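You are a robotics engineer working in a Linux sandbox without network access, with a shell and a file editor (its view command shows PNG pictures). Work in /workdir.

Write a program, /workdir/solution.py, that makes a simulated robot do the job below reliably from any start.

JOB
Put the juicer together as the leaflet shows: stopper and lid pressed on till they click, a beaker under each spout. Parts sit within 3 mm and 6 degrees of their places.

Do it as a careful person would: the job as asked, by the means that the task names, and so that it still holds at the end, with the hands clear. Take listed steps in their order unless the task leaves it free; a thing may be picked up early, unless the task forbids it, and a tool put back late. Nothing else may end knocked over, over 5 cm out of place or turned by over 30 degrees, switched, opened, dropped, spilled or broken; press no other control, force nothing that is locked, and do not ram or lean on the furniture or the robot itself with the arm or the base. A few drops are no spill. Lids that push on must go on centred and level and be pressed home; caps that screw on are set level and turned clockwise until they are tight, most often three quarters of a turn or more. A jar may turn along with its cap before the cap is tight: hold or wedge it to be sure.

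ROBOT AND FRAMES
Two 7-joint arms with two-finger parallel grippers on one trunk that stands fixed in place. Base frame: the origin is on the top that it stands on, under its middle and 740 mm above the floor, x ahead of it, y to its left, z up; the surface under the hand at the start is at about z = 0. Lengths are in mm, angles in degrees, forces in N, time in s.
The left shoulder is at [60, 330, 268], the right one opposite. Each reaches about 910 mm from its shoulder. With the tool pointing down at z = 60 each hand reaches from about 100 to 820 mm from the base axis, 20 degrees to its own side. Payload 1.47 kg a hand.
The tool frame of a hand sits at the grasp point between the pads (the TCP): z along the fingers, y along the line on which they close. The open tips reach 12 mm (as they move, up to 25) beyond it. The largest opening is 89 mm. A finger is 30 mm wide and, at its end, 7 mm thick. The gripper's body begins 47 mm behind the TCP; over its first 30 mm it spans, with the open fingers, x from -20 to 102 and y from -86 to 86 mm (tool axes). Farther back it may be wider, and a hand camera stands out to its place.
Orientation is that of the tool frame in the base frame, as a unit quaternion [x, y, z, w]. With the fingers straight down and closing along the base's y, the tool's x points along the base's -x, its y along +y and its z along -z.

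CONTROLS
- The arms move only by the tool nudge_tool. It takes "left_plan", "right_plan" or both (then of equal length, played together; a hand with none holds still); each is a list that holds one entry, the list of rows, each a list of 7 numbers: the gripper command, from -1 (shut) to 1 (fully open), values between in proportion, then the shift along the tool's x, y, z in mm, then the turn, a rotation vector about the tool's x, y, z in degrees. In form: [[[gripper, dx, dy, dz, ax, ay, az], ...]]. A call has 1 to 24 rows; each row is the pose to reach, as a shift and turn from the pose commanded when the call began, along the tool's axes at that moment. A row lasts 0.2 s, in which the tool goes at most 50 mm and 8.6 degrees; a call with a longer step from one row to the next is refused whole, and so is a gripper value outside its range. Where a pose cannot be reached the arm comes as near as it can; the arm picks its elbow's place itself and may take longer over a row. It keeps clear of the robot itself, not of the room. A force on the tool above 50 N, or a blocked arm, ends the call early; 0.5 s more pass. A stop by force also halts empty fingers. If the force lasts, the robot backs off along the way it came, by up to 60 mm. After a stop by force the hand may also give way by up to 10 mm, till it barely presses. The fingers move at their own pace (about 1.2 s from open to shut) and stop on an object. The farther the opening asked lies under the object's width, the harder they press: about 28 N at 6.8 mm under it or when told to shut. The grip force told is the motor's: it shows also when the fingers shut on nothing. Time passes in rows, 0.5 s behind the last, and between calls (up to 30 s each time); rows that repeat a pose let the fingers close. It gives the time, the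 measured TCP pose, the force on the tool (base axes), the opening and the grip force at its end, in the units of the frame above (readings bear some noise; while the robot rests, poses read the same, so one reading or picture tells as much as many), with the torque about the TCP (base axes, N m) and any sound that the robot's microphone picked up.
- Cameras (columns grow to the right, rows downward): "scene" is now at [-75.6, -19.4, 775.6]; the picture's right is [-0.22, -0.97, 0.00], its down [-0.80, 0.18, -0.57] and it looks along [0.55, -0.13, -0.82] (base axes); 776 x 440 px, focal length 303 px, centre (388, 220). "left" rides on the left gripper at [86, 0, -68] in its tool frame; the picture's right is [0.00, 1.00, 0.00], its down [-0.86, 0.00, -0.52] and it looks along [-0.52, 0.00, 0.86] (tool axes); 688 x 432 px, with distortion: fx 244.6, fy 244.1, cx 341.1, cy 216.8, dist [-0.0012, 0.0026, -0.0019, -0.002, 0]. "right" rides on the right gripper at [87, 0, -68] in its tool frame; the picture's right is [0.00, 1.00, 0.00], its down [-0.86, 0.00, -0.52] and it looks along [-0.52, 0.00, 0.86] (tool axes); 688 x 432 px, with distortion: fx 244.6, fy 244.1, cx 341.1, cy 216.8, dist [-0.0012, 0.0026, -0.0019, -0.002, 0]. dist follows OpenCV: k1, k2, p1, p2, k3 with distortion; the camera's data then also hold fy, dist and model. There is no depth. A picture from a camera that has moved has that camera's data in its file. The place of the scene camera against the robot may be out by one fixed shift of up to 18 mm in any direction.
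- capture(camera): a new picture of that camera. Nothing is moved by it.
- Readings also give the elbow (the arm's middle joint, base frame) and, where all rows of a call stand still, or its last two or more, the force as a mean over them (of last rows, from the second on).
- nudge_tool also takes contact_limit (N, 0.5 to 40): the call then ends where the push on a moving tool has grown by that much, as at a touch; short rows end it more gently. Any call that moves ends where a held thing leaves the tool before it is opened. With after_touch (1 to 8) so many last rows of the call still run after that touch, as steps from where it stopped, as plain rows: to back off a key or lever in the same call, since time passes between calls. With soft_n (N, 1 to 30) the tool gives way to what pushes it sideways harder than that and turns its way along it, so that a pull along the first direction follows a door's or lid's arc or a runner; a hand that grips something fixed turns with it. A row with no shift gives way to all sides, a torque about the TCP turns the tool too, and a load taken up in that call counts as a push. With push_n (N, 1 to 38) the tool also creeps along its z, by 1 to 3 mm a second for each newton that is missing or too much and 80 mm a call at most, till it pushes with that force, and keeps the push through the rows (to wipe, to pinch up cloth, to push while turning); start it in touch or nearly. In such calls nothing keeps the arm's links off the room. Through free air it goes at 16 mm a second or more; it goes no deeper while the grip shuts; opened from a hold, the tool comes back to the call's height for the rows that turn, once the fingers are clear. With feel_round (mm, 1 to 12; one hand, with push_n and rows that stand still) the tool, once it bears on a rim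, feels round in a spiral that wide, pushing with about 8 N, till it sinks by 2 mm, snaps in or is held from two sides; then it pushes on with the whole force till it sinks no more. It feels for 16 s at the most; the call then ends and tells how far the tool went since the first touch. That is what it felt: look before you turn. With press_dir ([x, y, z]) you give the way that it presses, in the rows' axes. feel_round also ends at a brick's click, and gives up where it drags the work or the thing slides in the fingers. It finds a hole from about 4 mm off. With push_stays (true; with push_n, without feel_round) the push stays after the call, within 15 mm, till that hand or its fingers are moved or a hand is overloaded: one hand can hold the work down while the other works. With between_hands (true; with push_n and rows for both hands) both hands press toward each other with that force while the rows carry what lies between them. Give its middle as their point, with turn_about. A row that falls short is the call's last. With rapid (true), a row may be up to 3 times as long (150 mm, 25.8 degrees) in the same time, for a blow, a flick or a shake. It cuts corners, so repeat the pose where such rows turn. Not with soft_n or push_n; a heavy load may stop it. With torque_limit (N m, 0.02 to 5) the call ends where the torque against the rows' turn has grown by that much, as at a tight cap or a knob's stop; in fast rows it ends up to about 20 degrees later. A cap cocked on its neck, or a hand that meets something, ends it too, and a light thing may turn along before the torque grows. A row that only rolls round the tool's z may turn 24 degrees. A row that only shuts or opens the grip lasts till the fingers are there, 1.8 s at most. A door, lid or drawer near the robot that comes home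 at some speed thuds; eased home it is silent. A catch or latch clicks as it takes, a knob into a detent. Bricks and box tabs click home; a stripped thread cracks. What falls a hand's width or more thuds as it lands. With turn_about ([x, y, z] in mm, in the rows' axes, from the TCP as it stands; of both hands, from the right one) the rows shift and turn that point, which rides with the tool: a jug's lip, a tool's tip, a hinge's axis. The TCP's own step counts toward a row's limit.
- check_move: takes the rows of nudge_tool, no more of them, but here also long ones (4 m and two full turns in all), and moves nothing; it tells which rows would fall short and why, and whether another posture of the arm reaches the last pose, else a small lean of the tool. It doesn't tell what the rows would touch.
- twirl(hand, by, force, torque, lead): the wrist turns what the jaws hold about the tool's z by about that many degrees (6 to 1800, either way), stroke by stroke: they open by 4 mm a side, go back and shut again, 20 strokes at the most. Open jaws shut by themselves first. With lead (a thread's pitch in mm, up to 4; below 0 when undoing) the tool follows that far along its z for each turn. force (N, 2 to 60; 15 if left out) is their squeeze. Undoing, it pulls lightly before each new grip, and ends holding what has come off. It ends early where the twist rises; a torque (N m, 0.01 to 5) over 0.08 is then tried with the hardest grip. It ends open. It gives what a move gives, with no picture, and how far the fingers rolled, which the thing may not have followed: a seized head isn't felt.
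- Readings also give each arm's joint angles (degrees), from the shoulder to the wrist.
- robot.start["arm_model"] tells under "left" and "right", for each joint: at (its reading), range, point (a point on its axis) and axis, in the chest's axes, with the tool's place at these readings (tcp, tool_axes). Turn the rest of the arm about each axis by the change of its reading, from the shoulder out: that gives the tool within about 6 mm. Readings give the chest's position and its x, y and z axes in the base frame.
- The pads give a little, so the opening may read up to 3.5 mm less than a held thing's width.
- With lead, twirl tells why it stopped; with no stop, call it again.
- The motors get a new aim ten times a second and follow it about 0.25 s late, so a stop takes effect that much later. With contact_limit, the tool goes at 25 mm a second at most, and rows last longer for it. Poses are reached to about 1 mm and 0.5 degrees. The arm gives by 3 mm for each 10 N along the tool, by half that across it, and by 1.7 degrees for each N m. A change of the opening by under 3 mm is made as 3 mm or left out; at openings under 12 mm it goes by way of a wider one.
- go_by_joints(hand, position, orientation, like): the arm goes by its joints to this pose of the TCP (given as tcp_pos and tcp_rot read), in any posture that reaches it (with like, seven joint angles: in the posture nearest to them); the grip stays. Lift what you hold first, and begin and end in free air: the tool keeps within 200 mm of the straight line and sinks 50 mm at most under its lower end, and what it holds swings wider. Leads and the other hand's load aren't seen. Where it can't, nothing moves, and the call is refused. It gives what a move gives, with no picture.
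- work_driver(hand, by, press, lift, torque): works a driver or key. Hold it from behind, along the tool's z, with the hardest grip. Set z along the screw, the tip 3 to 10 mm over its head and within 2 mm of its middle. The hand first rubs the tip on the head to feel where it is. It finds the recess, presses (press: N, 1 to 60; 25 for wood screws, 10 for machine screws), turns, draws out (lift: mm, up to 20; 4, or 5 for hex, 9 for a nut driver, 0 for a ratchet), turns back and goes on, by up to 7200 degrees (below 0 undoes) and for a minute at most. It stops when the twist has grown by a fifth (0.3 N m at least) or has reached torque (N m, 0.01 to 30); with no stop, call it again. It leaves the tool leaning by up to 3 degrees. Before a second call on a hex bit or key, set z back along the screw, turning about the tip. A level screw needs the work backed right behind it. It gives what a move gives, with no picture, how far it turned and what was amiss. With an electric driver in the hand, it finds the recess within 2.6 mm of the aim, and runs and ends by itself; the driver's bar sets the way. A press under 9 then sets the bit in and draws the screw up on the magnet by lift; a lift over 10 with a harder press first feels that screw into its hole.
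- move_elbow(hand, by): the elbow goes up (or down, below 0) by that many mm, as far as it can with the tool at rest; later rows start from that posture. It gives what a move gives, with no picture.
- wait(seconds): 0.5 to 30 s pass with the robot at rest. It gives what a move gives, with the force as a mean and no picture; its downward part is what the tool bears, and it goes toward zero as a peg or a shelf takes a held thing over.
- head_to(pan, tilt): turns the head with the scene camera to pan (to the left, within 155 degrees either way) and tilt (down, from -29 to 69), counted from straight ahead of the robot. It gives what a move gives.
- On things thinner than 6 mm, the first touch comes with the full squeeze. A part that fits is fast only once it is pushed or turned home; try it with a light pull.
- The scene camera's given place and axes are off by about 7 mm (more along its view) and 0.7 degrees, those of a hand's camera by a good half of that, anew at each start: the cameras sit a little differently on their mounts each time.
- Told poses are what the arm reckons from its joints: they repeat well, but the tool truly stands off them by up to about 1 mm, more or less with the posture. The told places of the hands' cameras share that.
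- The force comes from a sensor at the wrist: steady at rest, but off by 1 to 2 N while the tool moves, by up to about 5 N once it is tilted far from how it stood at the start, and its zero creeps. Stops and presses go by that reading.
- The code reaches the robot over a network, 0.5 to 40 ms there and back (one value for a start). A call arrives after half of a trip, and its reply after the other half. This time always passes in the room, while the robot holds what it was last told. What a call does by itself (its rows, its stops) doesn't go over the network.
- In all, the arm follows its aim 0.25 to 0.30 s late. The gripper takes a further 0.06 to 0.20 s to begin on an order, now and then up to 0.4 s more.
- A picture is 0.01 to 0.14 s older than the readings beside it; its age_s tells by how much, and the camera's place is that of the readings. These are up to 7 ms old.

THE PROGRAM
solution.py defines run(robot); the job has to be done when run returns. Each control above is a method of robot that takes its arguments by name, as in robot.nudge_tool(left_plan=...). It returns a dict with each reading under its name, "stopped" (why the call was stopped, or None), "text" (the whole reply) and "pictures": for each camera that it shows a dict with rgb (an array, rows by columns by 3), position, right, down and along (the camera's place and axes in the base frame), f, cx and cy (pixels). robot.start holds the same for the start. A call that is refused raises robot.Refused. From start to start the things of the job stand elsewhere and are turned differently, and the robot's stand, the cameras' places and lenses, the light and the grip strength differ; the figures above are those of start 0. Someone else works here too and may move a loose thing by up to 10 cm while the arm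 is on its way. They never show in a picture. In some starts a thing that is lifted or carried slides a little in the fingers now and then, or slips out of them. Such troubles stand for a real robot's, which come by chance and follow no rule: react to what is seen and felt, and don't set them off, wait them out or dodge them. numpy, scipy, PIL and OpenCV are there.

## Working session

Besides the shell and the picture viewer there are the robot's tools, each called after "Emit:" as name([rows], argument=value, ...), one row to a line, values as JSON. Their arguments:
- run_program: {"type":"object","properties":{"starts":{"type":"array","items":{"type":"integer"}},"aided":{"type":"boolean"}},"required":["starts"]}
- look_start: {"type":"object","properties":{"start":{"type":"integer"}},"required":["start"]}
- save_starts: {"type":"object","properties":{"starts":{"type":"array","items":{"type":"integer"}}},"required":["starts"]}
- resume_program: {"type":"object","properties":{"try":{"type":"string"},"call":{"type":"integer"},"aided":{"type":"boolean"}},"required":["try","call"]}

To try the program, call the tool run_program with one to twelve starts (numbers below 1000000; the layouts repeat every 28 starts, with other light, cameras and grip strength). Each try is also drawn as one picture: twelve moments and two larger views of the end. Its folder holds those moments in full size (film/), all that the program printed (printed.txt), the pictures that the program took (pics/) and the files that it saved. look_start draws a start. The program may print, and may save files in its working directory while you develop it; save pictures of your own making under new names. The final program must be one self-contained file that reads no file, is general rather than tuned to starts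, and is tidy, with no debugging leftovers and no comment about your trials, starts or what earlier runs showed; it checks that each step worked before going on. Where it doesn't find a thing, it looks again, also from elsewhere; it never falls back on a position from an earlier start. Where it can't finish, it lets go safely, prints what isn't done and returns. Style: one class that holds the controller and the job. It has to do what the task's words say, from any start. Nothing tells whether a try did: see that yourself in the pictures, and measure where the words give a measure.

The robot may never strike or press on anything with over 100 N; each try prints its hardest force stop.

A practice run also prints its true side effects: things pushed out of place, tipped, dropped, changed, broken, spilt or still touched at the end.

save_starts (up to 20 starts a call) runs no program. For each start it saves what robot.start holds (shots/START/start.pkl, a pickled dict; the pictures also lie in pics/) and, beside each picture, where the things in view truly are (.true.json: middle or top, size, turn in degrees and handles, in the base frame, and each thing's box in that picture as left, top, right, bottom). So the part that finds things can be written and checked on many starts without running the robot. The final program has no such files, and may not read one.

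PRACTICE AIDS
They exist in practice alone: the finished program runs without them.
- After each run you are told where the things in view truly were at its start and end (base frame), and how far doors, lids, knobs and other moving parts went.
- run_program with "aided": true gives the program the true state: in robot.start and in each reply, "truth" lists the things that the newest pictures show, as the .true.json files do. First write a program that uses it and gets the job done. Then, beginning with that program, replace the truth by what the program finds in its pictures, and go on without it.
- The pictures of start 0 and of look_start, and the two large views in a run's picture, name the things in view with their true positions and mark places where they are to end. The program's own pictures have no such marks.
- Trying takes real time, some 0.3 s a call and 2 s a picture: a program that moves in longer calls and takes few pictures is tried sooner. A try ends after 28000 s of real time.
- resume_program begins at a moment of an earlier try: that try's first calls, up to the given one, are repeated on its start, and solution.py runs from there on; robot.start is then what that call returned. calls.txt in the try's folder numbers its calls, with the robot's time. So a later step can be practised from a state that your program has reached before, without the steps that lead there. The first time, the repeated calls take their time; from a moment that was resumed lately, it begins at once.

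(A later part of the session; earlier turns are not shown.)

```bash
cd /workdir; sed -n 341,700p src/d_job.py; cat dev/dbg.py dev/build.py dev/dv.py dev/t8.py
```

```text
            return np.array([[(0, 0, share * goal.rise) for share in (0, 0.15, 0.35, 0.65, 1)]])
        outward = self.seat(goal)[:3, 3] - self.base.pose[:3, 3]
        ways = []
        for turn, length in ((0, 40), (-45, 55), (45, 55), (-90, 60), (90, 60)):
            shift = upright(yaw=turn)[:3, :3] @ outward * length / norm(outward)
            ways.append([(0, 0, 0), 0.5 * shift + (0, 0, 8), shift + (0, 0, 8), shift + (0, 0, 70), shift + (0, 0, 165)])
        return np.array(ways)

    @staticmethod
    def seat(goal):
        return goal.support.pose @ pose(goal.offset)

    def rate_ways(self, hand, part, frames, places, ways, opening):
        """Costs, by way, of setting a part at some poses, or taking it there, when it sits so in the tool."""
        grip = GRIPS[part.kind]
        shell = hand_points(opening, tip_reach(grip.width))
        beside = [thing for thing in self.things(without=part)
                  if frames[0, 2, 3] < 1 or not any(thing is other for other in [self.base] + self.placed)]
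        load = carry(places, part_points(part.kind))
        tools = frames @ inverse(places)
        own = carry(inverse(places), shell)
        own = distances(own.reshape(-1, 3), [body(pose(), KNOWN, part.kind)]).reshape(own.shape[:2]).min(1)
        return np.array([self.rate(hand, pose(way) @ tools[:, None], shell, self.things(without=part), load, beside)
                         for way in ways]) + tightness(own, 1, 5)

    def grasp_costs(self, part, frame, ways, opening):
        """The cost of each of a part's grasps at a pose, by hand, lean, radius and heading."""
        tools = grasps(part.kind)[0]
        places = inverse(tools.reshape(-1, 4, 4))
        frames = np.tile(frame, (len(places), 1, 1))
        return np.array([self.rate_ways(hand, part, frames, places, ways, opening).min(0).reshape(tools.shape[:3])
                         for hand in HANDS])

    @staticmethod
    def best_grasp(kind, taking, setting):
        """The least cost of taking and setting down with one grasp, and which hand and grasp that is."""
        period = PERIOD.get(kind, 15)
        setting = np.min([np.roll(setting, turn // 15, -1) for turn in range(0, 360, period)], 0)
        cost = taking + setting + (np.array(GRIPS[kind].leans)[:, None, None] / 20) ** 2
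        hand, *index = np.unravel_index(cost.argmin(), cost.shape)
        return cost.min(), list(HANDS)[hand], tuple(index)

    def free_spots(self, part, near):
        """Goals on the bare table, the roomiest and nearest to a place first."""
        grid = np.mgrid[160:560:20, -700:500:20, 20:21].reshape(3, -1).T.astype(float)
        room = np.minimum(distances(grid, self.things(without=part) + self.fixtures).min(0), self.clutter_distance(grid))
        room -= norm(part_points(part.kind)[:, :2]).max()
        merit = np.where(room > 12, np.minimum(room, 70) - 0.2 * norm(grid[:, :2] - near), -np.inf)
        spots = []
        while len(spots) < 5 and np.isfinite(merit.max()):
            spots.append(grid[merit.argmax(), :2])
            merit[norm(grid[:, :2] - spots[-1]) < 70] = -np.inf
        return [Record(support=body(upright(*place, 0, yaw), KNOWN), offset=(0, 0, 0), rise=PICK_RISE, final=False)
                for place in spots for yaw in range(0, PERIOD.get(part.kind, 90), 90)]

    def plan(self, part, goal):
        """The hand and grasp that bring a part to its goal, or to a stop half way from where that can be done."""
        grip, lift = GRIPS[part.kind], self.ways_in(Record(rise=PICK_RISE))
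        taking = self.grasp_costs(part, part.pose, lift, grip.come) + part.refused
        setting = self.grasp_costs(part, self.seat(goal), self.ways_in(goal), grip.leave)
        best = *self.best_grasp(part.kind, taking, setting), goal
        D.log('plan', part.kind, best[:3], taking.reshape(2, -1).min(1), setting.reshape(2, -1).min(1))  #D
        enough = taking.min() + setting.min() + 30
        for stop in self.free_spots(part, (340, 0)) if enough < best[0] and enough < 2 * UNFIT else ():
            there = self.grasp_costs(part, self.seat(stop), lift, grip.come)
            cost, *choice = self.best_grasp(part.kind, taking, there)
            cost = max(cost, self.best_grasp(part.kind, there, setting)[0]) + 15
            D.log('  stop', self.seat(stop)[:2, 3], cost)  #D
            if cost < best[0]:
                best = cost, *choice, stop
            if best[0] < enough:
                break
        if best[0] >= UNFIT:
            raise RuntimeError(f'no hand can bring the {part.kind} to its place')
        return best[1:]

    # ------------------------------------------------------------ taking and setting down

    def holds(self):
        """Whether the fingers still stand as wide as the part is."""
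        return abs(self.gap(self.held.hand) - GRIPS[self.held.part.kind].width) < 3.5

    def take(self, part, hand, index):
        """Takes a part with a grasp. Gives False if it stands too far from where the grasp was chosen."""
        grip, planned = GRIPS[part.kind], part.pose
        grasp, pinch = (table[index] for table in grasps(part.kind))
        self.grip(hand, grip.come)
        self.travel(hand, raised(planned @ grasp, PICK_RISE))
        hover = self.aim[hand]
        for height in (grip.depth + 14, 0):
            picture = self.look(hand)
            if not self.track(picture, part, self.things(), STANDING if part.pose[2, 3] < 1 else SEATED):
                self.glide(hand, hover)
                self.find_again(hand, picture, part)
                return False
            if part.kind not in PERIOD:
                put(part, part.pose @ upright(yaw=yaw_of(planned) - yaw_of(part.pose)))
            moved = twist(inverse(planned) @ part.pose)
            if norm(moved[:3]) > 8 or norm(moved[3:]) > 8:
                self.glide(hand, hover)
                return False
            target = part.pose @ grasp
            level = raised(target, self.aim[hand][2, 3] - target[2, 3])
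            if not (self.glide(hand, level) and self.glide(hand, raised(target, height), 5, touch=6)):
                self.glide(hand, raised(self.aim[hand], hover[2, 3] - self.aim[hand][2, 3]))
                part.refused[(list(HANDS).index(hand), *index)] += 20
                raise RuntimeError(f'the fingers met something on their way to the {part.kind}')
        self.grip(hand, 0)
        self.held = Record(part=part, hand=hand, place=inverse(grasp), pinch=pinch)
        if not (self.holds() and self.glide(hand, raised(target, 16), 8)
                and self.glide(hand, raised(target, PICK_RISE)) and self.holds()):
            raise RuntimeError(f'the {part.kind} did not stay in the fingers')
        return True

    def level_tool(self, goal, turn):
        """The tool's pose with the held part at its goal, turned so about its axis."""
        frame = self.seat(goal) @ upright(yaw=turn)
        return frame @ inverse(self.held.place)

    def carry_over(self, goal):
        """Brings the held part over its goal. Gives its turn there and the way in."""
        hand, part = self.held.hand, self.held.part
        self.see_held(self.look(hand))
        turns, ways = np.arange(0, 360, PERIOD.get(part.kind, 15)), self.ways_in(goal)
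        cost = self.rate_ways(hand, part, self.seat(goal) @ upright(yaw=turns),
                              np.tile(self.held.place, (len(turns), 1, 1)), ways, GRIPS[part.kind].leave)
        way, turn = np.unravel_index(cost.argmin(), cost.shape)
        D.log('carry', part.kind, round(cost.min(), 1), 'way', way, 'turn', turns[turn])  #D
        if cost.min() >= 2 * UNFIT:
            raise RuntimeError(f'the {part.kind} cannot be set down as it sits in the fingers')
        self.travel(hand, pose(ways[way, -1]) @ self.level_tool(goal, turns[turn]))
        return turns[turn], ways[way]

    def see_juicer(self, picture, others, support=None):
        """Measures the juicer as a whole, and then the part that the next one sits on."""
        if not self.track(picture, self.base, others, KNOWN, 3):
            return False
        if support is not None and support is not self.base:
            self.track(picture, support, others, np.multiply(KNOWN, 0.6), 1)
        return True

    def line_up(self, goal, turn, shift):
        """Looks at the held part and its goal, and moves till the one hovers right over the other."""
        hand = self.held.hand
        for _ in range(4):
            if not self.holds():
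                raise RuntimeError(f'the {self.held.part.kind} slipped out of the fingers')
            picture = self.look(hand)
            self.see_held(picture)
            if goal.final and not self.see_juicer(picture, self.things() + [self.held.part], goal.support):
                D.log('juicer not seen')  #D
            target = pose(shift) @ self.level_tool(goal, turn)
            change = twist(inverse(self.aim[hand]) @ target)
            self.glide(hand, target)
            if norm(change[:3]) < 5 and norm(change[3:]) < 3:
                return

    def press(self, hand, most):
        """Pushes down in small steps till something clicks or the force has grown by so much."""
        self.sounds.clear()
        rest, lowest = self.lift_force(hand), self.tool(hand)[2, 3] - 14
        for _ in range(16):
            moved = self.glide(hand, raised(self.aim[hand], -1.6))
            D.log('  press', self.tool(hand)[2, 3], self.lift_force(hand) - rest, self.sounds)  #D
            if self.clicked() or not moved or self.lift_force(hand) - rest > most or self.tool(hand)[2, 3] < lowest:
                break
        return self.clicked()

    def clicked(self):
        return any('snap' in sound or 'click' in sound for sound in self.sounds)

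    def set_down(self, goal):
        """Brings the held part to its goal, feels it go home, and lets go."""
        hand, part = self.held.hand, self.held.part
        turn, way = self.carry_over(goal)
        proud = SNAP_TRAVEL.get(part.kind, 0) if goal.final else 0
        for aside in TRIES:
            self.line_up(goal, turn, way[-1] if goal.rise else way[-2])
            home = pose((*aside, 0)) @ self.level_tool(goal, turn)
            self.sounds.clear()
            free = self.glide(hand, pose(way[-1] if goal.rise else way[-2]) @ home)
            for shift in [] if goal.rise else way[2:0:-1]:
                free = free and self.glide(hand, pose(shift) @ home, 5, touch=5)
            if free and self.glide(hand, raised(home, proud + 6), 5, touch=6):
                self.glide(hand, raised(home, -6), 1.5, touch=4)
            short = self.tool(hand)[2, 3] - home[2, 3]
            D.log('set', part.kind, 'aside', aside, 'short', round(short, 1), self.reading[hand + '_contact_force'], self.sounds)  #D
            if not self.holds():
                raise RuntimeError(f'the {part.kind} slipped out of the fingers')
            if short < proud + 2.5:
                break
            for shift in way[-1:] if goal.rise else way[2:4]:
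                self.glide(hand, pose(shift) @ home)
        else:
            raise RuntimeError(f'the {part.kind} does not go into its place')
        part.clicked = self.clicked() or (part.kind == 'stopper' and goal.final and self.press(hand, 30))
        believe(part, self.seat(goal) @ upright(yaw=turn), SEATED)
        self.let_go(home, way)

    def let_go(self, home, way):
        """Opens the fingers and leaves by the way that the part came."""
        hand, part = self.held.hand, self.held.part
        self.aim[hand] = raised(self.aim[hand], 0)
        self.grip(hand, GRIPS[part.kind].leave)
        self.held = None
        self.glide(hand, pose(way[2]) @ home, 10)
        self.glide(hand, pose(way[-1] + [0, 0, max(0, 70 - way[-1, 2])]) @ home)

    def press_on(self, part):
        """Presses a part home with the finger tips, in its middle. Gives whether it clicked."""
        if part.kind == 'lid':
            opening, top, headings = 54, 52.6, np.array([-100, -90, -80, 80, 90, 100])
        else:
            opening, top, headings = 0, 25.5, HEADINGS
        tools = part.pose @ tool_pose((0, 0, top + tip_reach(opening)), headings)
        rise = np.linspace(3, 85, 4)
        paths = raised(tools[:, None], rise)
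        costs = np.array([self.rate(hand, paths, hand_points(opening), self.things()) + 3 * (hand in self.parked)
                          for hand in HANDS])
        which, best = np.unravel_index(costs.argmin(), costs.shape)
        hand = list(HANDS)[which]
        if costs.min() >= 2 * UNFIT:
            raise RuntimeError(f'no hand reaches the {part.kind} to press it')
        self.grip(hand, opening)
        self.travel(hand, paths[best, -1])
        self.sounds.clear()
        if self.glide(hand, raised(tools[best], 10), 5, touch=5):
            self.glide(hand, raised(tools[best], -4), 1.5, touch=4)
        D.log('press_on', self.tool(hand)[2, 3] - tools[best, 2, 3], self.sounds)  #D
        clicked = self.clicked() or self.press(hand, 36)
        self.glide(hand, paths[best, -1])
        return clicked, hand

    def sits_right(self, hand, part, goal):
        """Looks whether a part that was let go is where it belongs."""
        picture = self.look(hand)
        self.see_juicer(picture, self.things())
        seen = self.track(picture, part, self.things(), SEATED if goal.rise else STANDING, 4)
        error = twist(inverse(self.seat(goal)) @ part.pose)
        tilt, turn = tilt_of(part.pose), wrap(yaw_of(part.pose) - yaw_of(self.seat(goal)), PERIOD.get(part.kind, 1))
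        D.log('sits', part.kind, seen, error[:3], 'tilt', round(tilt, 1), 'turn', round(turn, 1))  #D
        return seen and norm(error[:2]) < 2.6 and abs(error[2]) < 2.8 and tilt < 4 and abs(turn) < 5

    def recover(self):
        """After a failed step: sets down what is still held, and clears the hands."""
        if self.held and self.holds():
            part = self.held.part
            for stop in self.free_spots(part, self.tool(self.held.hand)[:2, 3]):
                try:
                    return self.set_down(stop)
                except RuntimeError:
                    if not self.holds():
                        break
        if self.held and not self.holds():
            hand, part = self.held.hand, self.held.part
            fell = self.tool(hand) @ self.held.place
            self.grip(hand, GRIPS[part.kind].leave)
            self.held = None
            believe(part, upright(*fell[:2, 3], 0, yaw_of(fell)), STANDING)
            self.glide(hand, raised(self.aim[hand], 60))
            self.find_again(hand, None, part)

    # ------------------------------------------------------------ the steps

    def next_part(self, kind, goal):
        """The loose part of a kind that stands nearest to a goal."""
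        for _ in range(2):
            parts = [part for part in self.loose if part.kind == kind]
            if parts:
                part = min(parts, key=lambda part: norm(part.pose[:2, 3] - self.seat(goal)[:2, 3]))
                if not hasattr(part, 'refused'):
                    part.refused = np.zeros((2,) + grasps(kind)[0].shape[:3])
                return part
            self.survey()
        raise RuntimeError(f'the {kind} is not to be seen')

    def attempt(self, kind, support, offset, rise):
        """One go at a step. Gives whether the part is then in its place."""
        support = next(thing for thing in [self.base] + self.placed if thing.kind == support)
        goal = Record(support=support, offset=offset, rise=rise, final=True)
        part = self.next_part(kind, goal)
        hand, index, goal = self.plan(part, goal)
        if not self.take(part, hand, index):
            return False
        self.set_down(goal)
        if not goal.final:
            return False
        if kind in SNAP_TRAVEL and not part.clicked:
            self.sits_right(hand, part, goal)
            part.clicked, hand = self.press_on(part)
        if not self.sits_right(hand, part, goal) or (kind in SNAP_TRAVEL and not part.clicked):
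            return False
        seat = self.seat(goal)
        put(part, upright(*part.pose[:2, 3], seat[2, 3], yaw_of(part.pose)))
        self.loose = [other for other in self.loose if other is not part]
        self.placed.append(part)
        if rise:
            self.base.riders.append(part)
        return True

    def do_step(self, step):
        for _ in range(8):
            try:
                if self.attempt(*step):
                    return True
            except RuntimeError as trouble:
                print(f'{step[0]}: {trouble}')
                D.trouble(self, trouble)  #D
                self.recover()
        return False

    def run(self):
        self.survey()
        D.stage(self, 'survey')  #D
        for number, step in enumerate(STEPS):
            if not self.do_step(step):
                print('Not done:', ', '.join(step[0] for step in STEPS[number:]))
                break
            D.stage(self, step[0])  #D
        for hand in HANDS:
            self.park(hand)


def run(robot):
    JuicerJob(robot).run()
import os, time, pickle, sys
os.environ['OMP_NUM_THREADS']='1'
cv2.setNumThreads(1)
np.set_printoptions(precision=1,suppress=True,linewidth=200)
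class D:
    n=0; t0=time.time(); pics=[]; land=[]; k=0; fails=0; job=None; truth={}
    def log(*a): print(f'[{D.n}]',*a,flush=True)
    def call(j,c,a):
        D.n+=1; r=j.reading
        if r.get('stopped') and 'as much as was asked' not in r['stopped']: D.log('STOPPED',c,r['stopped'])
        if r.get('heard'): D.log('heard',r['heard'])
    def landed(j,h,q=None):
        e=twist(j.tool(h)@inverse(j.aim[h])); e[:3]=j.tool(h)[:3,3]-j.aim[h][:3,3]; D.land.append((D.n,h,q is not None,e,j.joints(h),j.reading[h+'_contact_force']))
        if norm(e[:3])>2.5 and abs(j.lift_force(h))<6 or (q is not None and abs(q-j.joints(h)).max()>8): D.log('LANDED',h,e,j.joints(h),q)
    def look(j,p):
        D.n+=1; p.n=D.n; p.gap=j.gap(p.hand)
        D.pics.append(dict(n=D.n,hand=p.hand,tool=p.tool,gap=p.gap,mount=p.mount.pose.copy(),things=[(t.kind,t.pose.copy()) for t in j.things()],held=j.held and (j.held.part.kind,j.held.place.copy(),j.held.pinch),table=j.table.get(p.hand)))
    def note(p,kind,frame,tag,fit,others):
        D.pics[-1].setdefault('fits',[]).append((kind,frame.copy(),tag,fit))
    def tracked(j,p,t,before,fit,w,others):
        D.log('track',t.kind+'+'*bool(t.riders),p.hand[0],f'fit {fit:.2f} w {w:.0f}',twist(inverse(before)@t.pose)); D.note(p,t.kind,t.pose,'track',fit,others)
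    def held(j,p,exp,steady,f1,f2):
        h=j.held; r=lambda T:twist(inverse(exp@h.pinch)@T@h.pinch)
        D.log('held',h.part.kind,f'gap {p.gap} steady {f1:.2f}',r(steady),f'slid {f2:.2f}',r(h.part.pose),'SLID' if f2>=f1+0.04 else ''); D.note(p,h.part.kind,h.part.pose if f2>=f1+0.04 else steady,'held',max(f1,f2),None)
    def surveyed(j,c):
        D.log('survey wall',j.wall,{h:twist(m.pose) for h,m in j.mounts.items()})
        for t in j.things(): print('    ',t.kind,t.pose[:2,3],round(float(yaw_of(t.pose)),1),round(getattr(t,'fit',0),2),'next',[round(x.fit,2) for x in c if x.kind==t.kind and not any(x is y for y in j.things())])
        pickle.dump((j.heights,j.wall,[(t.kind,t.pose) for t in j.things()],j.arms),open('map.pkl','wb'))
    def trouble(j,t):
        D.fails+=1; D.save()
        if D.fails>MAXFAIL: raise SystemError('too many troubles')
    def save(): pickle.dump((D.pics,D.land),open('log.pkl','wb'))
    def stage(j,s):
        D.log('== done',s,'clock',j.reading['clock'],'real',round(time.time()-D.t0),'cpu',round(time.process_time())); D.save()
        if s==STOPAFTER: raise SystemError('stop')
MAXFAIL=4; STOPAFTER=None
_run=run
def run(robot):
    try: _run(robot)
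    except SystemError as e: print('ABORT',e)
    finally: D.save()
import sys,glob,re
s=''.join(open(f).read() for f in sorted(glob.glob('/workdir/src/[a-e]_*.py')))
if 'final' in sys.argv: s=''.join(l for l in s.splitlines(True) if not l.rstrip().endswith('#D'))
else: s+='\n'+open('/workdir/dev/dbg.py').read()+'\n'+'\n'.join(sys.argv[1:])+'\n'
s=re.sub(r'\n{4,}','\n\n\n',s)
open('/workdir/solution.py','w').write(s); compile(s,'solution.py','exec'); print(len(s.splitlines()),'lines')
import sys,json,glob,os,time,pickle
sys.path.insert(0,'/workdir/dev')
for _f in sorted(glob.glob('/workdir/src/[a-e]_*.py')): exec(compile(open(_f).read(),_f,'exec'),globals())
from mont import mont
import truth as TR
np.set_printoptions(precision=2,suppress=True,linewidth=160)
NAMES={'juicer base':'base','juicer bowl':'bowl','wiper cage':'cage','strainer':'strainer','auger':'auger','pusher':'pusher','beaker':'beaker','spout stopper':'stopper','juicer lid':'lid'}
OFF={'base':(0,5.4),'bowl':(1,8),'lid':(0,5.5)}
def true_things(L):
    out=[]
    for t in (TR.things(L) if isinstance(L,int) else L):
        k=NAMES.get(t['name'])
        if k: out.append(body(upright(t['centre'][0],t['centre'][1],t['foot_top_z'][0],t['yaw'])@upright(*(-np.array(OFF.get(k,(0,0))))),STANDING,k))
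    return out
CAM=np.eye(4); CAM[:3,:3]=Rotation.from_matrix(np.array([[0,1,0],[-0.857,0,-0.515],[-0.515,0,0.857]]).T).as_matrix(); CAM[:3,3]=[86.5,0,-68]; CAM=CAM@pose([0.04,-0.25,0.67],[-0.15,0,0])
def load(f,mounts,gap=88.8):
    d=json.load(open(f[:-4]+'.json')); d['rgb']=cv2.imread(f)[...,::-1]; h=f[:-4].split('_')[-1]
    T=pose(d['position']); T[:3,:3]=np.array([d['right'],d['down'],d['along']]).T
    p=develop(d,h,T@inverse(CAM),gap,mounts.setdefault(h,body(pose(),MOUNT))); p.name=f.split('/')[-1][:-4]; p.rgb=d['rgb']; return p
def colourise(ps):
    for h in {p.hand for p in ps}:
        t=table_colour([p for p in ps if p.hand==h])
        for p in ps:
            if p.hand==h: p.colours=colour_maps(p.image,t); p.table=t
def overlay(p,ts,others=(),size=450,pad=10,full=False,draw=True,gamma=0.7):
    uv=np.vstack([trace(p,t.pose,*edges_in_sight(p,t,list(ts)+list(others)))[0] for t in ts])
    if full or len(uv)<3: lo=np.zeros(2,int); hi=np.array(p.image.shape[1::-1])
    else: lo=np.maximum(uv.min(0)-pad,0).astype(int); hi=np.minimum(uv.max(0)+pad,p.image.shape[1::-1]).astype(int)
    k=size/max(hi-lo)
    im=cv2.resize(p.rgb[lo[1]:hi[1],lo[0]:hi[0],::-1],None,fx=k,fy=k,interpolation=cv2.INTER_CUBIC)
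    im=((im/255.)**gamma*255).astype(np.uint8)
    if draw:
        for q in uv: cv2.circle(im,tuple((((q-lo+0.5)*k-0.5)*16).astype(int)),14,(255,255,0),-1,cv2.LINE_AA,4)
    cv2.putText(im,p.name,(2,12),0,0.45,(0,255,255),1)
    return im
from dv import *
class D:
    log=staticmethod(print)
import dv; dv.D=D
class R: pass
for s in map(int,sys.argv[1:]):
    ps,F,M=pickle.load(open(f'/tmp/sv{s}.pkl','rb')); r=R(); r.start=TR.start(s%28); j=JuicerJob(r)
    F=[body(t.pose,STANDING,t.kind) for t in F]
    j.base=F[0]; j.loose=F[1:]
    for p in ps: carve(j.heights,p)
    j.wall=np.mgrid[GROUND[0]][(j.heights==0).sum(1)>=10].max()+5; j.room=clutter_room(j.heights,j.things()+j.fixtures)
    print('=====',s,j.base.pose[:2,3],yaw_of(j.base.pose))
    for kind,sup,off,rise in STEPS:
        t0=time.time(); g=Record(support=next(t for t in [j.base]+j.placed if t.kind==sup),offset=off,rise=rise,final=True); part=j.next_part(kind,g)
        try: h,i,gg=j.plan(part,g); print('     ->',h,GRIPS[kind].leans[i[0]],gg.final,round(time.time()-t0,1))
        except RuntimeError as e: print('   XXX',e,part.pose[:2,3])
        part.pose=j.seat(g); j.loose=[o for o in j.loose if o is not part]; j.placed.append(part)
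```

```bash
cd /workdir; cut -c1-170 runs/010_start0/printed.txt | head -230
```

```text
[0] route left 0.0 0 0
[2] route right 0.0 0 0
[4] route right 0.0 0 0
[6] route right 0.0 0 0
[8] route right 0.0 0 0
[10] route right 0.0 0 0
[12] route right 0.0 0 0
[14] route right 0.0 0 0
[16] route left 0.0 0 0
[19] route left 0.0 0 0
[21] route left 0.0 0 0
[23] route left 0.0 0 0
[25] route left 0.0 0 0
[27] route left 0.0 0 0
[29] survey wall 745 {'right': array([-1.3,  0.1,  5.1, -0.2, -0.5,  0.2]), 'left': array([ 1.7,  2. , -3.5,  0.4,  0.2, -0.1])}
     base [ 526.8 -141. ] 73.2 0.8 next []
     strainer [455.7  33.9] -3.7 0.87 next []
     stopper [ 369.4 -197. ] 0.0 0.85 next [np.float64(0.19), np.float64(0.36), np.float64(0.3)]
     beaker [ 245.3 -568.7] -1.9 0.83 next [np.float64(0.32), np.float64(0.36), np.float64(0.32), np.float64(0.29)]
     pusher [418.4 176.9] -4.8 0.75 next [np.float64(0.24), np.float64(0.11), np.float64(0.15)]
     beaker [415.1 294.1] -0.6 0.74 next [np.float64(0.32), np.float64(0.36), np.float64(0.32), np.float64(0.29)]
     auger [264.5 279.3] 1.1 0.73 next [np.float64(0.26), np.float64(0.21), np.float64(0.23)]
     cage [277.5  42.8] 115.0 0.72 next [np.float64(0.07), np.float64(0.04), np.float64(0.09)]
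     bowl [ 234.2 -370.8] 111.3 0.69 next [np.float64(0.23), np.float64(0.2), np.float64(0.12)]
     lid [ 490.8 -447.6] 138.5 0.68 next [np.float64(0.21), np.float64(0.21)]
[29] == done survey clock 46.6 real 99 cpu 30
[29] plan bowl (np.float64(1.5925959932286893), 'right', (np.int64(1), np.int64(0), np.int64(1))) [0.7 0. ] [0.1 0.1]
[30] route left 0.0 0 0
[32] route right 0.3 0 0
[34] track bowl r fit 0.72 w 1580 [-0.2  0.2 -0.   0.  -0.   0.4]
[37] track bowl r fit 0.67 w 1431 [-0.   0.1  0.   0.  -0.   0.3]
[43] held bowl gap 6.0 steady 0.64 [ 0.3  0.4  0.7 -1.  -0.2 -0.3] slid 0.63 [ 0.9  0.5  0.6 -1.  -0.1  0.3] 
[43] carry bowl 0.5 way 0 turn 0
[43] route right 0.9 0 2
[46] held bowl gap 5.6 steady 0.49 [-0.1  0.3  0.3 -0.3 -0.6 -0.4] slid 0.70 [-3.9  0.7 -1.2 -0.2 -2.  -4.3] SLID
[46] track base r fit 0.84 w 1237 [-0.9  0.1  0.   0.  -0.  -0. ]
[48] held bowl gap 5.6 steady 0.67 [ 0.5 -0.1 -0.1 -0.   0.  -0. ] slid 0.68 [ 3.5  0.  -0.1  0.  -0.   3. ] 
[48] track base r fit 0.83 w 1219 [ 0.1 -0.1  0.   0.  -0.  -0. ]
[52] set bowl aside (0, 0) short 0.4 [-0.3, 0.8, 0.5] []
[56] track base r fit 0.80 w 1214 [ 0.4 -0.2  0.   0.   0.  -0. ]
[56] track bowl r fit 0.74 w 1546 [ 1.1 -0.1  0.3  0.1  0.  -0.1]
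[56] sits bowl True [0.7 0.1 0.3] tilt 0.1 turn -0.1
[56] == done bowl clock 112.5 real 171 cpu 33
[56] plan stopper (np.float64(3.352004498243332), 'right', (np.int64(1), np.int64(0), np.int64(6))) [0. 0.] [2.8 4.5]
[57] route right 1.0 0 2
[60] track stopper r fit 0.93 w 152 [ 0.4 -0.9 -0.  -0.  -0.   0. ]
[63] track stopper r fit 0.91 w 186 [-0.   0.2 -0.   0.  -0.  -0. ]
[69] held stopper gap 20.8 steady 0.69 [ 0.3 -0.1  0.5 -0.  -0.2  0. ] slid 0.68 [ 1.1 -0.1  0.1 -0.1 -0.6  0. ] 
[69] carry stopper 3.1 way 0 turn 270
[69] route right 1.7 3 1
[73] held stopper gap 20.8 steady 0.47 [ 0.1 -0.  -0.1  0.   0.  -0. ] slid 0.52 [ 0.4 -0.  -0.3  0.1  0.8 -0. ] SLID
[73] track base+ r fit 0.77 w 1041 [-0.3 -0.4 -0.   0.  -0.   0.1]
[73] track bowl r fit 0.81 w 840 [-0.1 -0.1 -0.   0.  -0.   0.6]
[77] set stopper aside (0, 0) short 1.2 [0.5, 0.0, 1.2] []
[78]   press 185.7 1.9000000000000001 []
[79] LANDED right [-0.3  0.2  2.8  0.1 -0.3 -0. ] [ 20.9  12.3   4.4 112.4  15.1  45.7 121.7] None
[79]   press 185.4 2.7 []
[80] LANDED right [-0.2  0.1  4.2  0.1 -0.3 -0. ] [ 20.8  12.3   4.4 112.4  15.1  45.7 121.6] None
[80]   press 185.2 4.6 []
[81]   press 185.0 7.3999999999999995 []
[82]   press 184.5 8.4 []
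[83]   press 184.3 10.0 []
[84]   press 184.1 13.3 []
[85]   press 184.0 14.700000000000001 []
[86]   press 183.8 16.1 []
[87] heard snap
[87]   press 183.0 18.3 ['snap']
[91] track base+ r fit 0.85 w 863 [ 0.  -0.1 -0.   0.  -0.  -0. ]
[91] track stopper r fit 0.85 w 163 [ 0.4  0.1 -0.1  0.3 -0.1  0. ]
[91] sits stopper True [ 0.1 -0.2 -0.1] tilt 0.3 turn 0.1
[91] == done stopper clock 153.6 real 234 cpu 36
[91] plan cage (np.float64(4.674292087554932), 'right', (np.int64(0), np.int64(0), np.int64(0))) [0. 0.] [4.7 4.7]
[92] route right 0.6 2 0
[95] track cage r fit 0.78 w 2022 [-0.5  0.7  0.   0.  -0.  -0.4]
[98] track cage r fit 0.71 w 2167 [-0.3 -0.2  0.   0.  -0.  -0.4]
[104] held cage gap 6.4 steady 0.79 [-0.3 -0.6  0.2 -0.  -0.1 -0.6] slid 0.79 [-0.4 -0.6  0.2 -0.  -0.1 -0.7] 
[104] carry cage 4.7 way 0 turn 0
[104] route right 1.0 0 3
[107] held cage gap 6.4 steady 0.78 [ 0.   0.3 -0.  -0.3 -0.1 -0.2] slid 0.79 [ 0.1  0.3 -0.  -0.3 -0.1 -0.1] 
[107] track base+ r fit 0.74 w 2182 [ 0.5  0.3 -0.  -0.   0.   0.2]
[107] track bowl r fit 0.72 w 1221 [ 0.  -0.2 -0.  -0.   0.  -0. ]
[111] set cage aside (0, 0) short 0.6 [0.1, -0.3, 0.8] []
[115] track base+ r fit 0.80 w 1991 [-0.1 -0.1  0.   0.   0.  -0.1]
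[115] track cage r fit 0.80 w 1840 [ 0.2  0.5  0.9  0.  -0.1  1. ]
[115] sits cage True [0.3 0.6 0.9] tilt 0.1 turn 1.1
[115] == done cage clock 187.1 real 288 cpu 40
[115] plan strainer (np.float64(5.385605335235596), 'right', (np.int64(0), np.int64(0), np.int64(0))) [  0.  105.5] [5.4 5.4]
[116] route right 0.7 0 2
[119] track strainer r fit 0.47 w 1057 [ 0.3 -0.5  0.  -0.   0.   1.9]
[122] track strainer r fit 0.49 w 1086 [0.5 0.  0.  0.  0.  8.1]
[128] held strainer gap 6.0 steady 0.87 [ 0.1  0.5  0.6  0.   0.1 -0.1] slid 0.87 [-0.3  0.5  0.7  0.   0.1 -0.5] 
[128] carry strainer 6.5 way 0 turn 225
[128] route right 1.2 3 1
[132] held strainer gap 6.0 steady 0.87 [-0.4  0.  -0.3 -0.3  0.   0.4] slid 0.87 [-0.5  0.  -0.2 -0.3  0.   0.2] 
[132] track base+ r fit 0.81 w 2908 [ 0.1  0.  -0.   0.   0.  -0.1]
[132] track bowl r fit 0.79 w 805 [ 0.1  0.5 -0.  -0.   0.  -0.2]
[136] set strainer aside (0, 0) short -0.1 [0.3, 0.3, 0.1] []
[140] track base+ r fit 0.83 w 2572 [-0.1 -0.1 -0.  -0.   0.  -0.1]
[140] track strainer r fit 0.91 w 1068 [-0.1 -0.6  0.1 -0.   0.1 -0. ]
[140] sits strainer True [-0.3  0.6  0.1] tilt 0.1 turn 0.1
[140] == done strainer clock 222.6 real 348 cpu 43
[140] plan auger (np.float64(0.05364444223264542), 'right', (np.int64(0), np.int64(0), np.int64(8))) [0.  2.7] [0. 0.]
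[141] route right 0.5 0 1
[144] track auger r fit 0.85 w 374 [  0.3  -0.8   0.    0.    0.  -10.1]
[147] track auger r fit 0.67 w 476 [-0.4  0.5 -0.   0.   0.  -9.9]
[153] held auger gap 18.0 steady 0.72 [-1.1 -0.   0.7  0.1  0.4 -0. ] slid 0.78 [-3.5  0.2  2.6 -0.1  0.2  0.3] SLID
[153] carry auger 0.0 way 0 turn 0
[153] route right 1.2 3 1
[157] held auger gap 18.0 steady 0.77 [-0.2  0.1 -1.  -0.2 -0.1 -0. ] slid 0.76 [-0.1  0.1 -1.9 -0.5 -0.4  0.1] 
[157] track base+ r fit 0.82 w 2955 [ 0.   0.2 -0.   0.  -0.   0.2]
[161] set auger aside (0, 0) short 3.5 [1.1, 0.2, -1.8] []
[163] held auger gap 18.0 steady 0.69 [ 0.2  0.2 -0.7 -0.1  0.4 -0. ] slid 0.76 [-0.4  0.3 -0.3 -0.1  0.7 -0. ] SLID
[163] track base+ r fit 0.81 w 2960 [-0.1 -0.3 -0.   0.  -0.  -0.1]
[167] set auger aside (0, 0) short 3.3 [1.4, -0.1, -1.9] []
[169] held auger gap 18.0 steady 0.74 [ 0.2 -0.   0.1 -0.2  0.8  0. ] slid 0.76 [ 0.7  0.  -0.1 -0.2  1.3  0.2] 
[169] track base+ r fit 0.79 w 2981 [-0.3  0.4 -0.   0.   0.  -0. ]
[173] set auger aside (1.5, 0) short 3.2 [0.7, 0.3, -1.7] []
[175] held auger gap 18.0 steady 0.75 [-0.1  0.1  0.3 -0.   0.6  0. ] slid 0.77 [0.  0.1 0.5 0.  0.9 0.3] 
[175] track base+ r fit 0.80 w 3011 [ 0.3 -0.4  0.   0.  -0.   0. ]
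[179] set auger aside (-1.5, 0) short 4.3 [1.0, -0.4, -1.8] []
[181] held auger gap 18.0 steady 0.64 [ 0.8 -0.3 -0.  -0.   0.1 -0. ] slid 0.75 [ 2.6 -0.3 -1.1  0.   4.   0. ] SLID
[181] track base+ r fit 0.78 w 3037 [ 0.   0.1  0.   0.  -0.   0. ]
[183] held auger gap 18.0 steady 0.73 [ 0.1 -0.1 -0.4  0.1  0.1 -0. ] slid 0.72 [ 0.2 -0.1 -0.4  0.2  0.2  0.1] 
[183] track base+ r fit 0.79 w 3249 [-0.1  0.  -0.   0.   0.  -0. ]
[187] set auger aside (0, 1.5) short 1.9 [0.4, -0.3, -2.0] []
[191] track base+ r fit 0.83 w 3531 [ 0.1  0.2  0.   0.   0.  -0.1]
[191] track auger r fit 0.63 w 329 [-0.3 -0.2  0.4 -0.5  0.1 -0. ]
[191] sits auger True [-0.4 -0.3  0.4] tilt 0.5 turn 0.1
[191] == done auger clock 299.4 real 493 cpu 47
[191] plan lid (np.float64(0.0), 'right', (np.int64(0), np.int64(0), np.int64(0))) [  0.  200.5] [0. 0.]
[192] route right 0.1 0 0
[193] LANDED right [ 0.1  1.7 -0.6 -0.   0.   0. ] [  2.   -0.1 -13.9 122.2   0.   57.8  29.6] [-12.2  -0.1   0.  122.1   0.   57.9  29.4]
[194] track lid r fit 0.76 w 1020 [-0.3  0.1  0.  -0.  -0.   1.1]
[197] track lid r fit 0.69 w 1026 [ 0.2  0.6  0.  -0.  -0.  -0.7]
[203] held lid gap 47.6 steady 0.65 [ 0.2 -0.1  0.7 -1.1  0.2  0.2] slid 0.75 [-2.8 -0.3  2.1 -1.5 -1.3  0.1] SLID
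[203] carry lid 0.0 way 0 turn 0
[203] route right 0.9 1 2
[204] LANDED right [ 0.5  0.1 -0.3 -0.  -0.1 -0. ] [  1.5  -2.8 -13.5 116.7  -0.7  66.   29.3] [-12.3  -2.7   0.  116.7   0.   66.2  28.7]
[207] held lid gap 47.6 steady 0.71 [ 0.4  0.  -0.   0.2 -0.2  0.3] slid 0.75 [ 1.8 -0.4 -0.9  0.7 -0.7  4.6] 
[207] track base+ r fit 0.80 w 802 [ 0.2  0.2 -0.   0.   0.   0.7]
[207] track bowl r fit 0.81 w 376 [-0.2 -0.3 -0.   0.  -0.  -0.1]
[211] set lid aside (0, 0) short 2.8 [0.1, -0.2, -1.4] []
[215] track base+ r fit 0.85 w 617 [ 0.5 -0.1  0.   0.   0.  -0.2]
[215] track lid r fit 0.66 w 1037 [ 0.3 -0.6  0.3 -0.5 -0.9  1.1]
[215] sits lid True [-0.2 -0.5  0.3] tilt 1.0 turn 1.4
[216] route right 0.6 1 1
[221] press_on 0.29177529375391487 []
[222]   press 250.6 2.0 []
[223] LANDED right [ 0.   0.1  3.  -0.2 -0.1 -0. ] [ 17.2   5.1   4.9 107.4  -0.1  66.8  36.8] None
[223]   press 250.5 3.7 []
[224]   press 250.3 6.7 []
[225]   press 250.1 8.200000000000001 []
[226]   press 250.8 12.200000000000001 []
[227]   press 249.9 12.4 []
[228] heard snap
[228]   press 249.0 15.100000000000001 ['snap']
[230] track base+ r fit 0.79 w 711 [-0.6  0.3 -0.  -0.  -0.  -0.7]
[230] track lid r fit 0.73 w 1116 [-0.5  0.6 -1.   0.4  0.6 -0. ]
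[230] sits lid True [-0.1 -0.2 -0.7] tilt 0.3 turn 2.0
[230] == done lid clock 351.5 real 563 cpu 51
[230] plan pusher (np.float64(1.1880414485931396), 'right', (np.int64(0), np.int64(0), np.int64(0))) [0. 0.] [0.9 0.9]
[231] route right 1.2 1 3
[235] track pusher r fit 0.74 w 323 [-0.1 -0.9  0.  -0.  -0.   0.2]
[238] track pusher r fit 0.66 w 369 [ 0.1 -0.  -0.  -0.  -0.  -0. ]
[244] held pusher gap 49.2 steady 0.58 [ 0.2  0.4 -0.2  0.3 -0.3 -0. ] slid 0.73 [ 0.1  0.2 -0.2  1.5 -0.9 -0. ] SLID
[244] carry pusher 1.4 way 0 turn 135
[244] route right 1.3 3 1
[246] STOPPED go_by_joints stopped (right hand): the held thing left the tool; the commanded pose is now the measured one
[246] heard thud
[246] LANDED right [-116.1  265.1  -75.1   -1.2   -1.9  125.7] [  48.2   25.6    2.6   59.9   -1.2   94.5 -105.5] [ 19.3  16.1   0.   60.7   1.7 102.5 -10.5]
pusher: the right arm was stopped on its way: stopped (right hand): the held thing left the tool; the commanded pose is now the measured one
[248] LANDED right [-5.4  2.5 -2.   0.2  0.3  0.7] [  49.7   41.4    2.2   22.8   -1.3  115.8 -105.9] None
[249] route right 0.0 0 0
[251] route right 0.6 0 2
[254] route right 0.7 2 0
[257] recognise pusher [(np.float64(0.17), array([391.,  61.])), (np.float64(0.13), array([560.,  69.])), (np.float64(0.09), array([370.,  82.]))]
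[257] route right 0.0 0 0
[259] route right 0.0 0 0
[261] route right 0.0 0 0
[263] route right 0.0 0 0
[265] route right 0.3 0 0
[267] route right 0.3 0 0
[269] route right 0.0 0 0
[271] route left 7.9 1 2
[276] route left 9.4 2 2
[280] route left 5.2 0 2
[283] route left 0.0 0 0
[285] route left 0.3 0 0
[287] route left 0.3 0 0
[289] survey wall 745 {'right': array([-1.4,  0.1,  5.1, -0.2, -0.5,  0.2]), 'left': array([ 1.7,  2. , -3.5,  0.4,  0.2, -0.1])}
     base [ 526.7 -141.2] 73.0 0.8 next []
     bowl [ 526.8 -140.8] 73.1 0.69 next []
     stopper [551.8 -57.2] -16.4 0.85 next []
     cage [ 526.6 -140.2] 74.6 0.72 next []
     strainer [ 525.9 -140.6] -61.6 0.87 next []
     auger [ 526.9 -141.7] 73.0 0.73 next []
     lid [ 527.  -140.9] 75.2 0.68 next []
     beaker [ 245.3 -568.8] 0.0 0.82 next [np.float64(0.2), np.float64(0.2), np.float64(0.32), np.float64(0.26)]
     beaker [414.8 294.8] 0.3 0.74 next [np.float64(0.2), np.float64(0.2), np.float64(0.32), np.float64(0.26)]
[289] route left 0.0 0 0
[291] route right 0.0 0 0
[293] LANDED right [ 0.   0.  -0.3 -0.   0.   0.2] [ 23.4  -2.3   7.9  91.2   0.3  91.1 121.3] [ 31.6  -2.3   0.   91.2  -0.   91.1 121.6]
[294] route right 0.0 0 0
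[296] route right 0.0 0 0
[298] route right 0.0 0 0
[300] route right 0.3 0 0
[302] route right 0.3 0 0
[304] route right 0.0 0 0
[306] route left 7.9 1 2
[311] route left 9.4 2 2
[315] route left 5.3 0 2
[318] route left 0.0 0 0
[320] route left 0.3 0 0
[322] route left 0.3 0 0
[324] survey wall 745 {'right': array([-1.4,  0.1,  5.1, -0.2, -0.5,  0.2]), 'left': array([ 1.7,  1.9, -3.4,  0.4,  0.2, -0.1])}
     base [ 526.7 -141.2] 73.0 0.8 next []
     bowl [ 526.8 -140.8] 73.1 0.69 next []
     stopper [551.8 -57.2] -16.4 0.85 next []
     cage [ 526.6 -140.2] 74.6 0.72 next []
     strainer [ 525.9 -140.6] -61.6 0.87 next []
     auger [ 526.9 -141.7] 73.0 0.73 next []
     lid [ 527.  -140.9] 75.2 0.68 next []
     beaker [ 245.4 -568.5] 0.2 0.8 next [np.float64(0.3), np.float64(0.21), np.float64(0.3), np.float64(0.32)]
     beaker [414.8 294.8] 0.5 0.73 next [np.float64(0.3), np.float64(0.21), np.float64(0.3), np.float64(0.32)]
[324] route left 0.0 0 0
[326] route right 0.0 0 0
[329] route right 0.0 0 0
[331] route right 0.0 0 0
[333] route right 0.0 0 0
[335] route right 0.3 0 0
```

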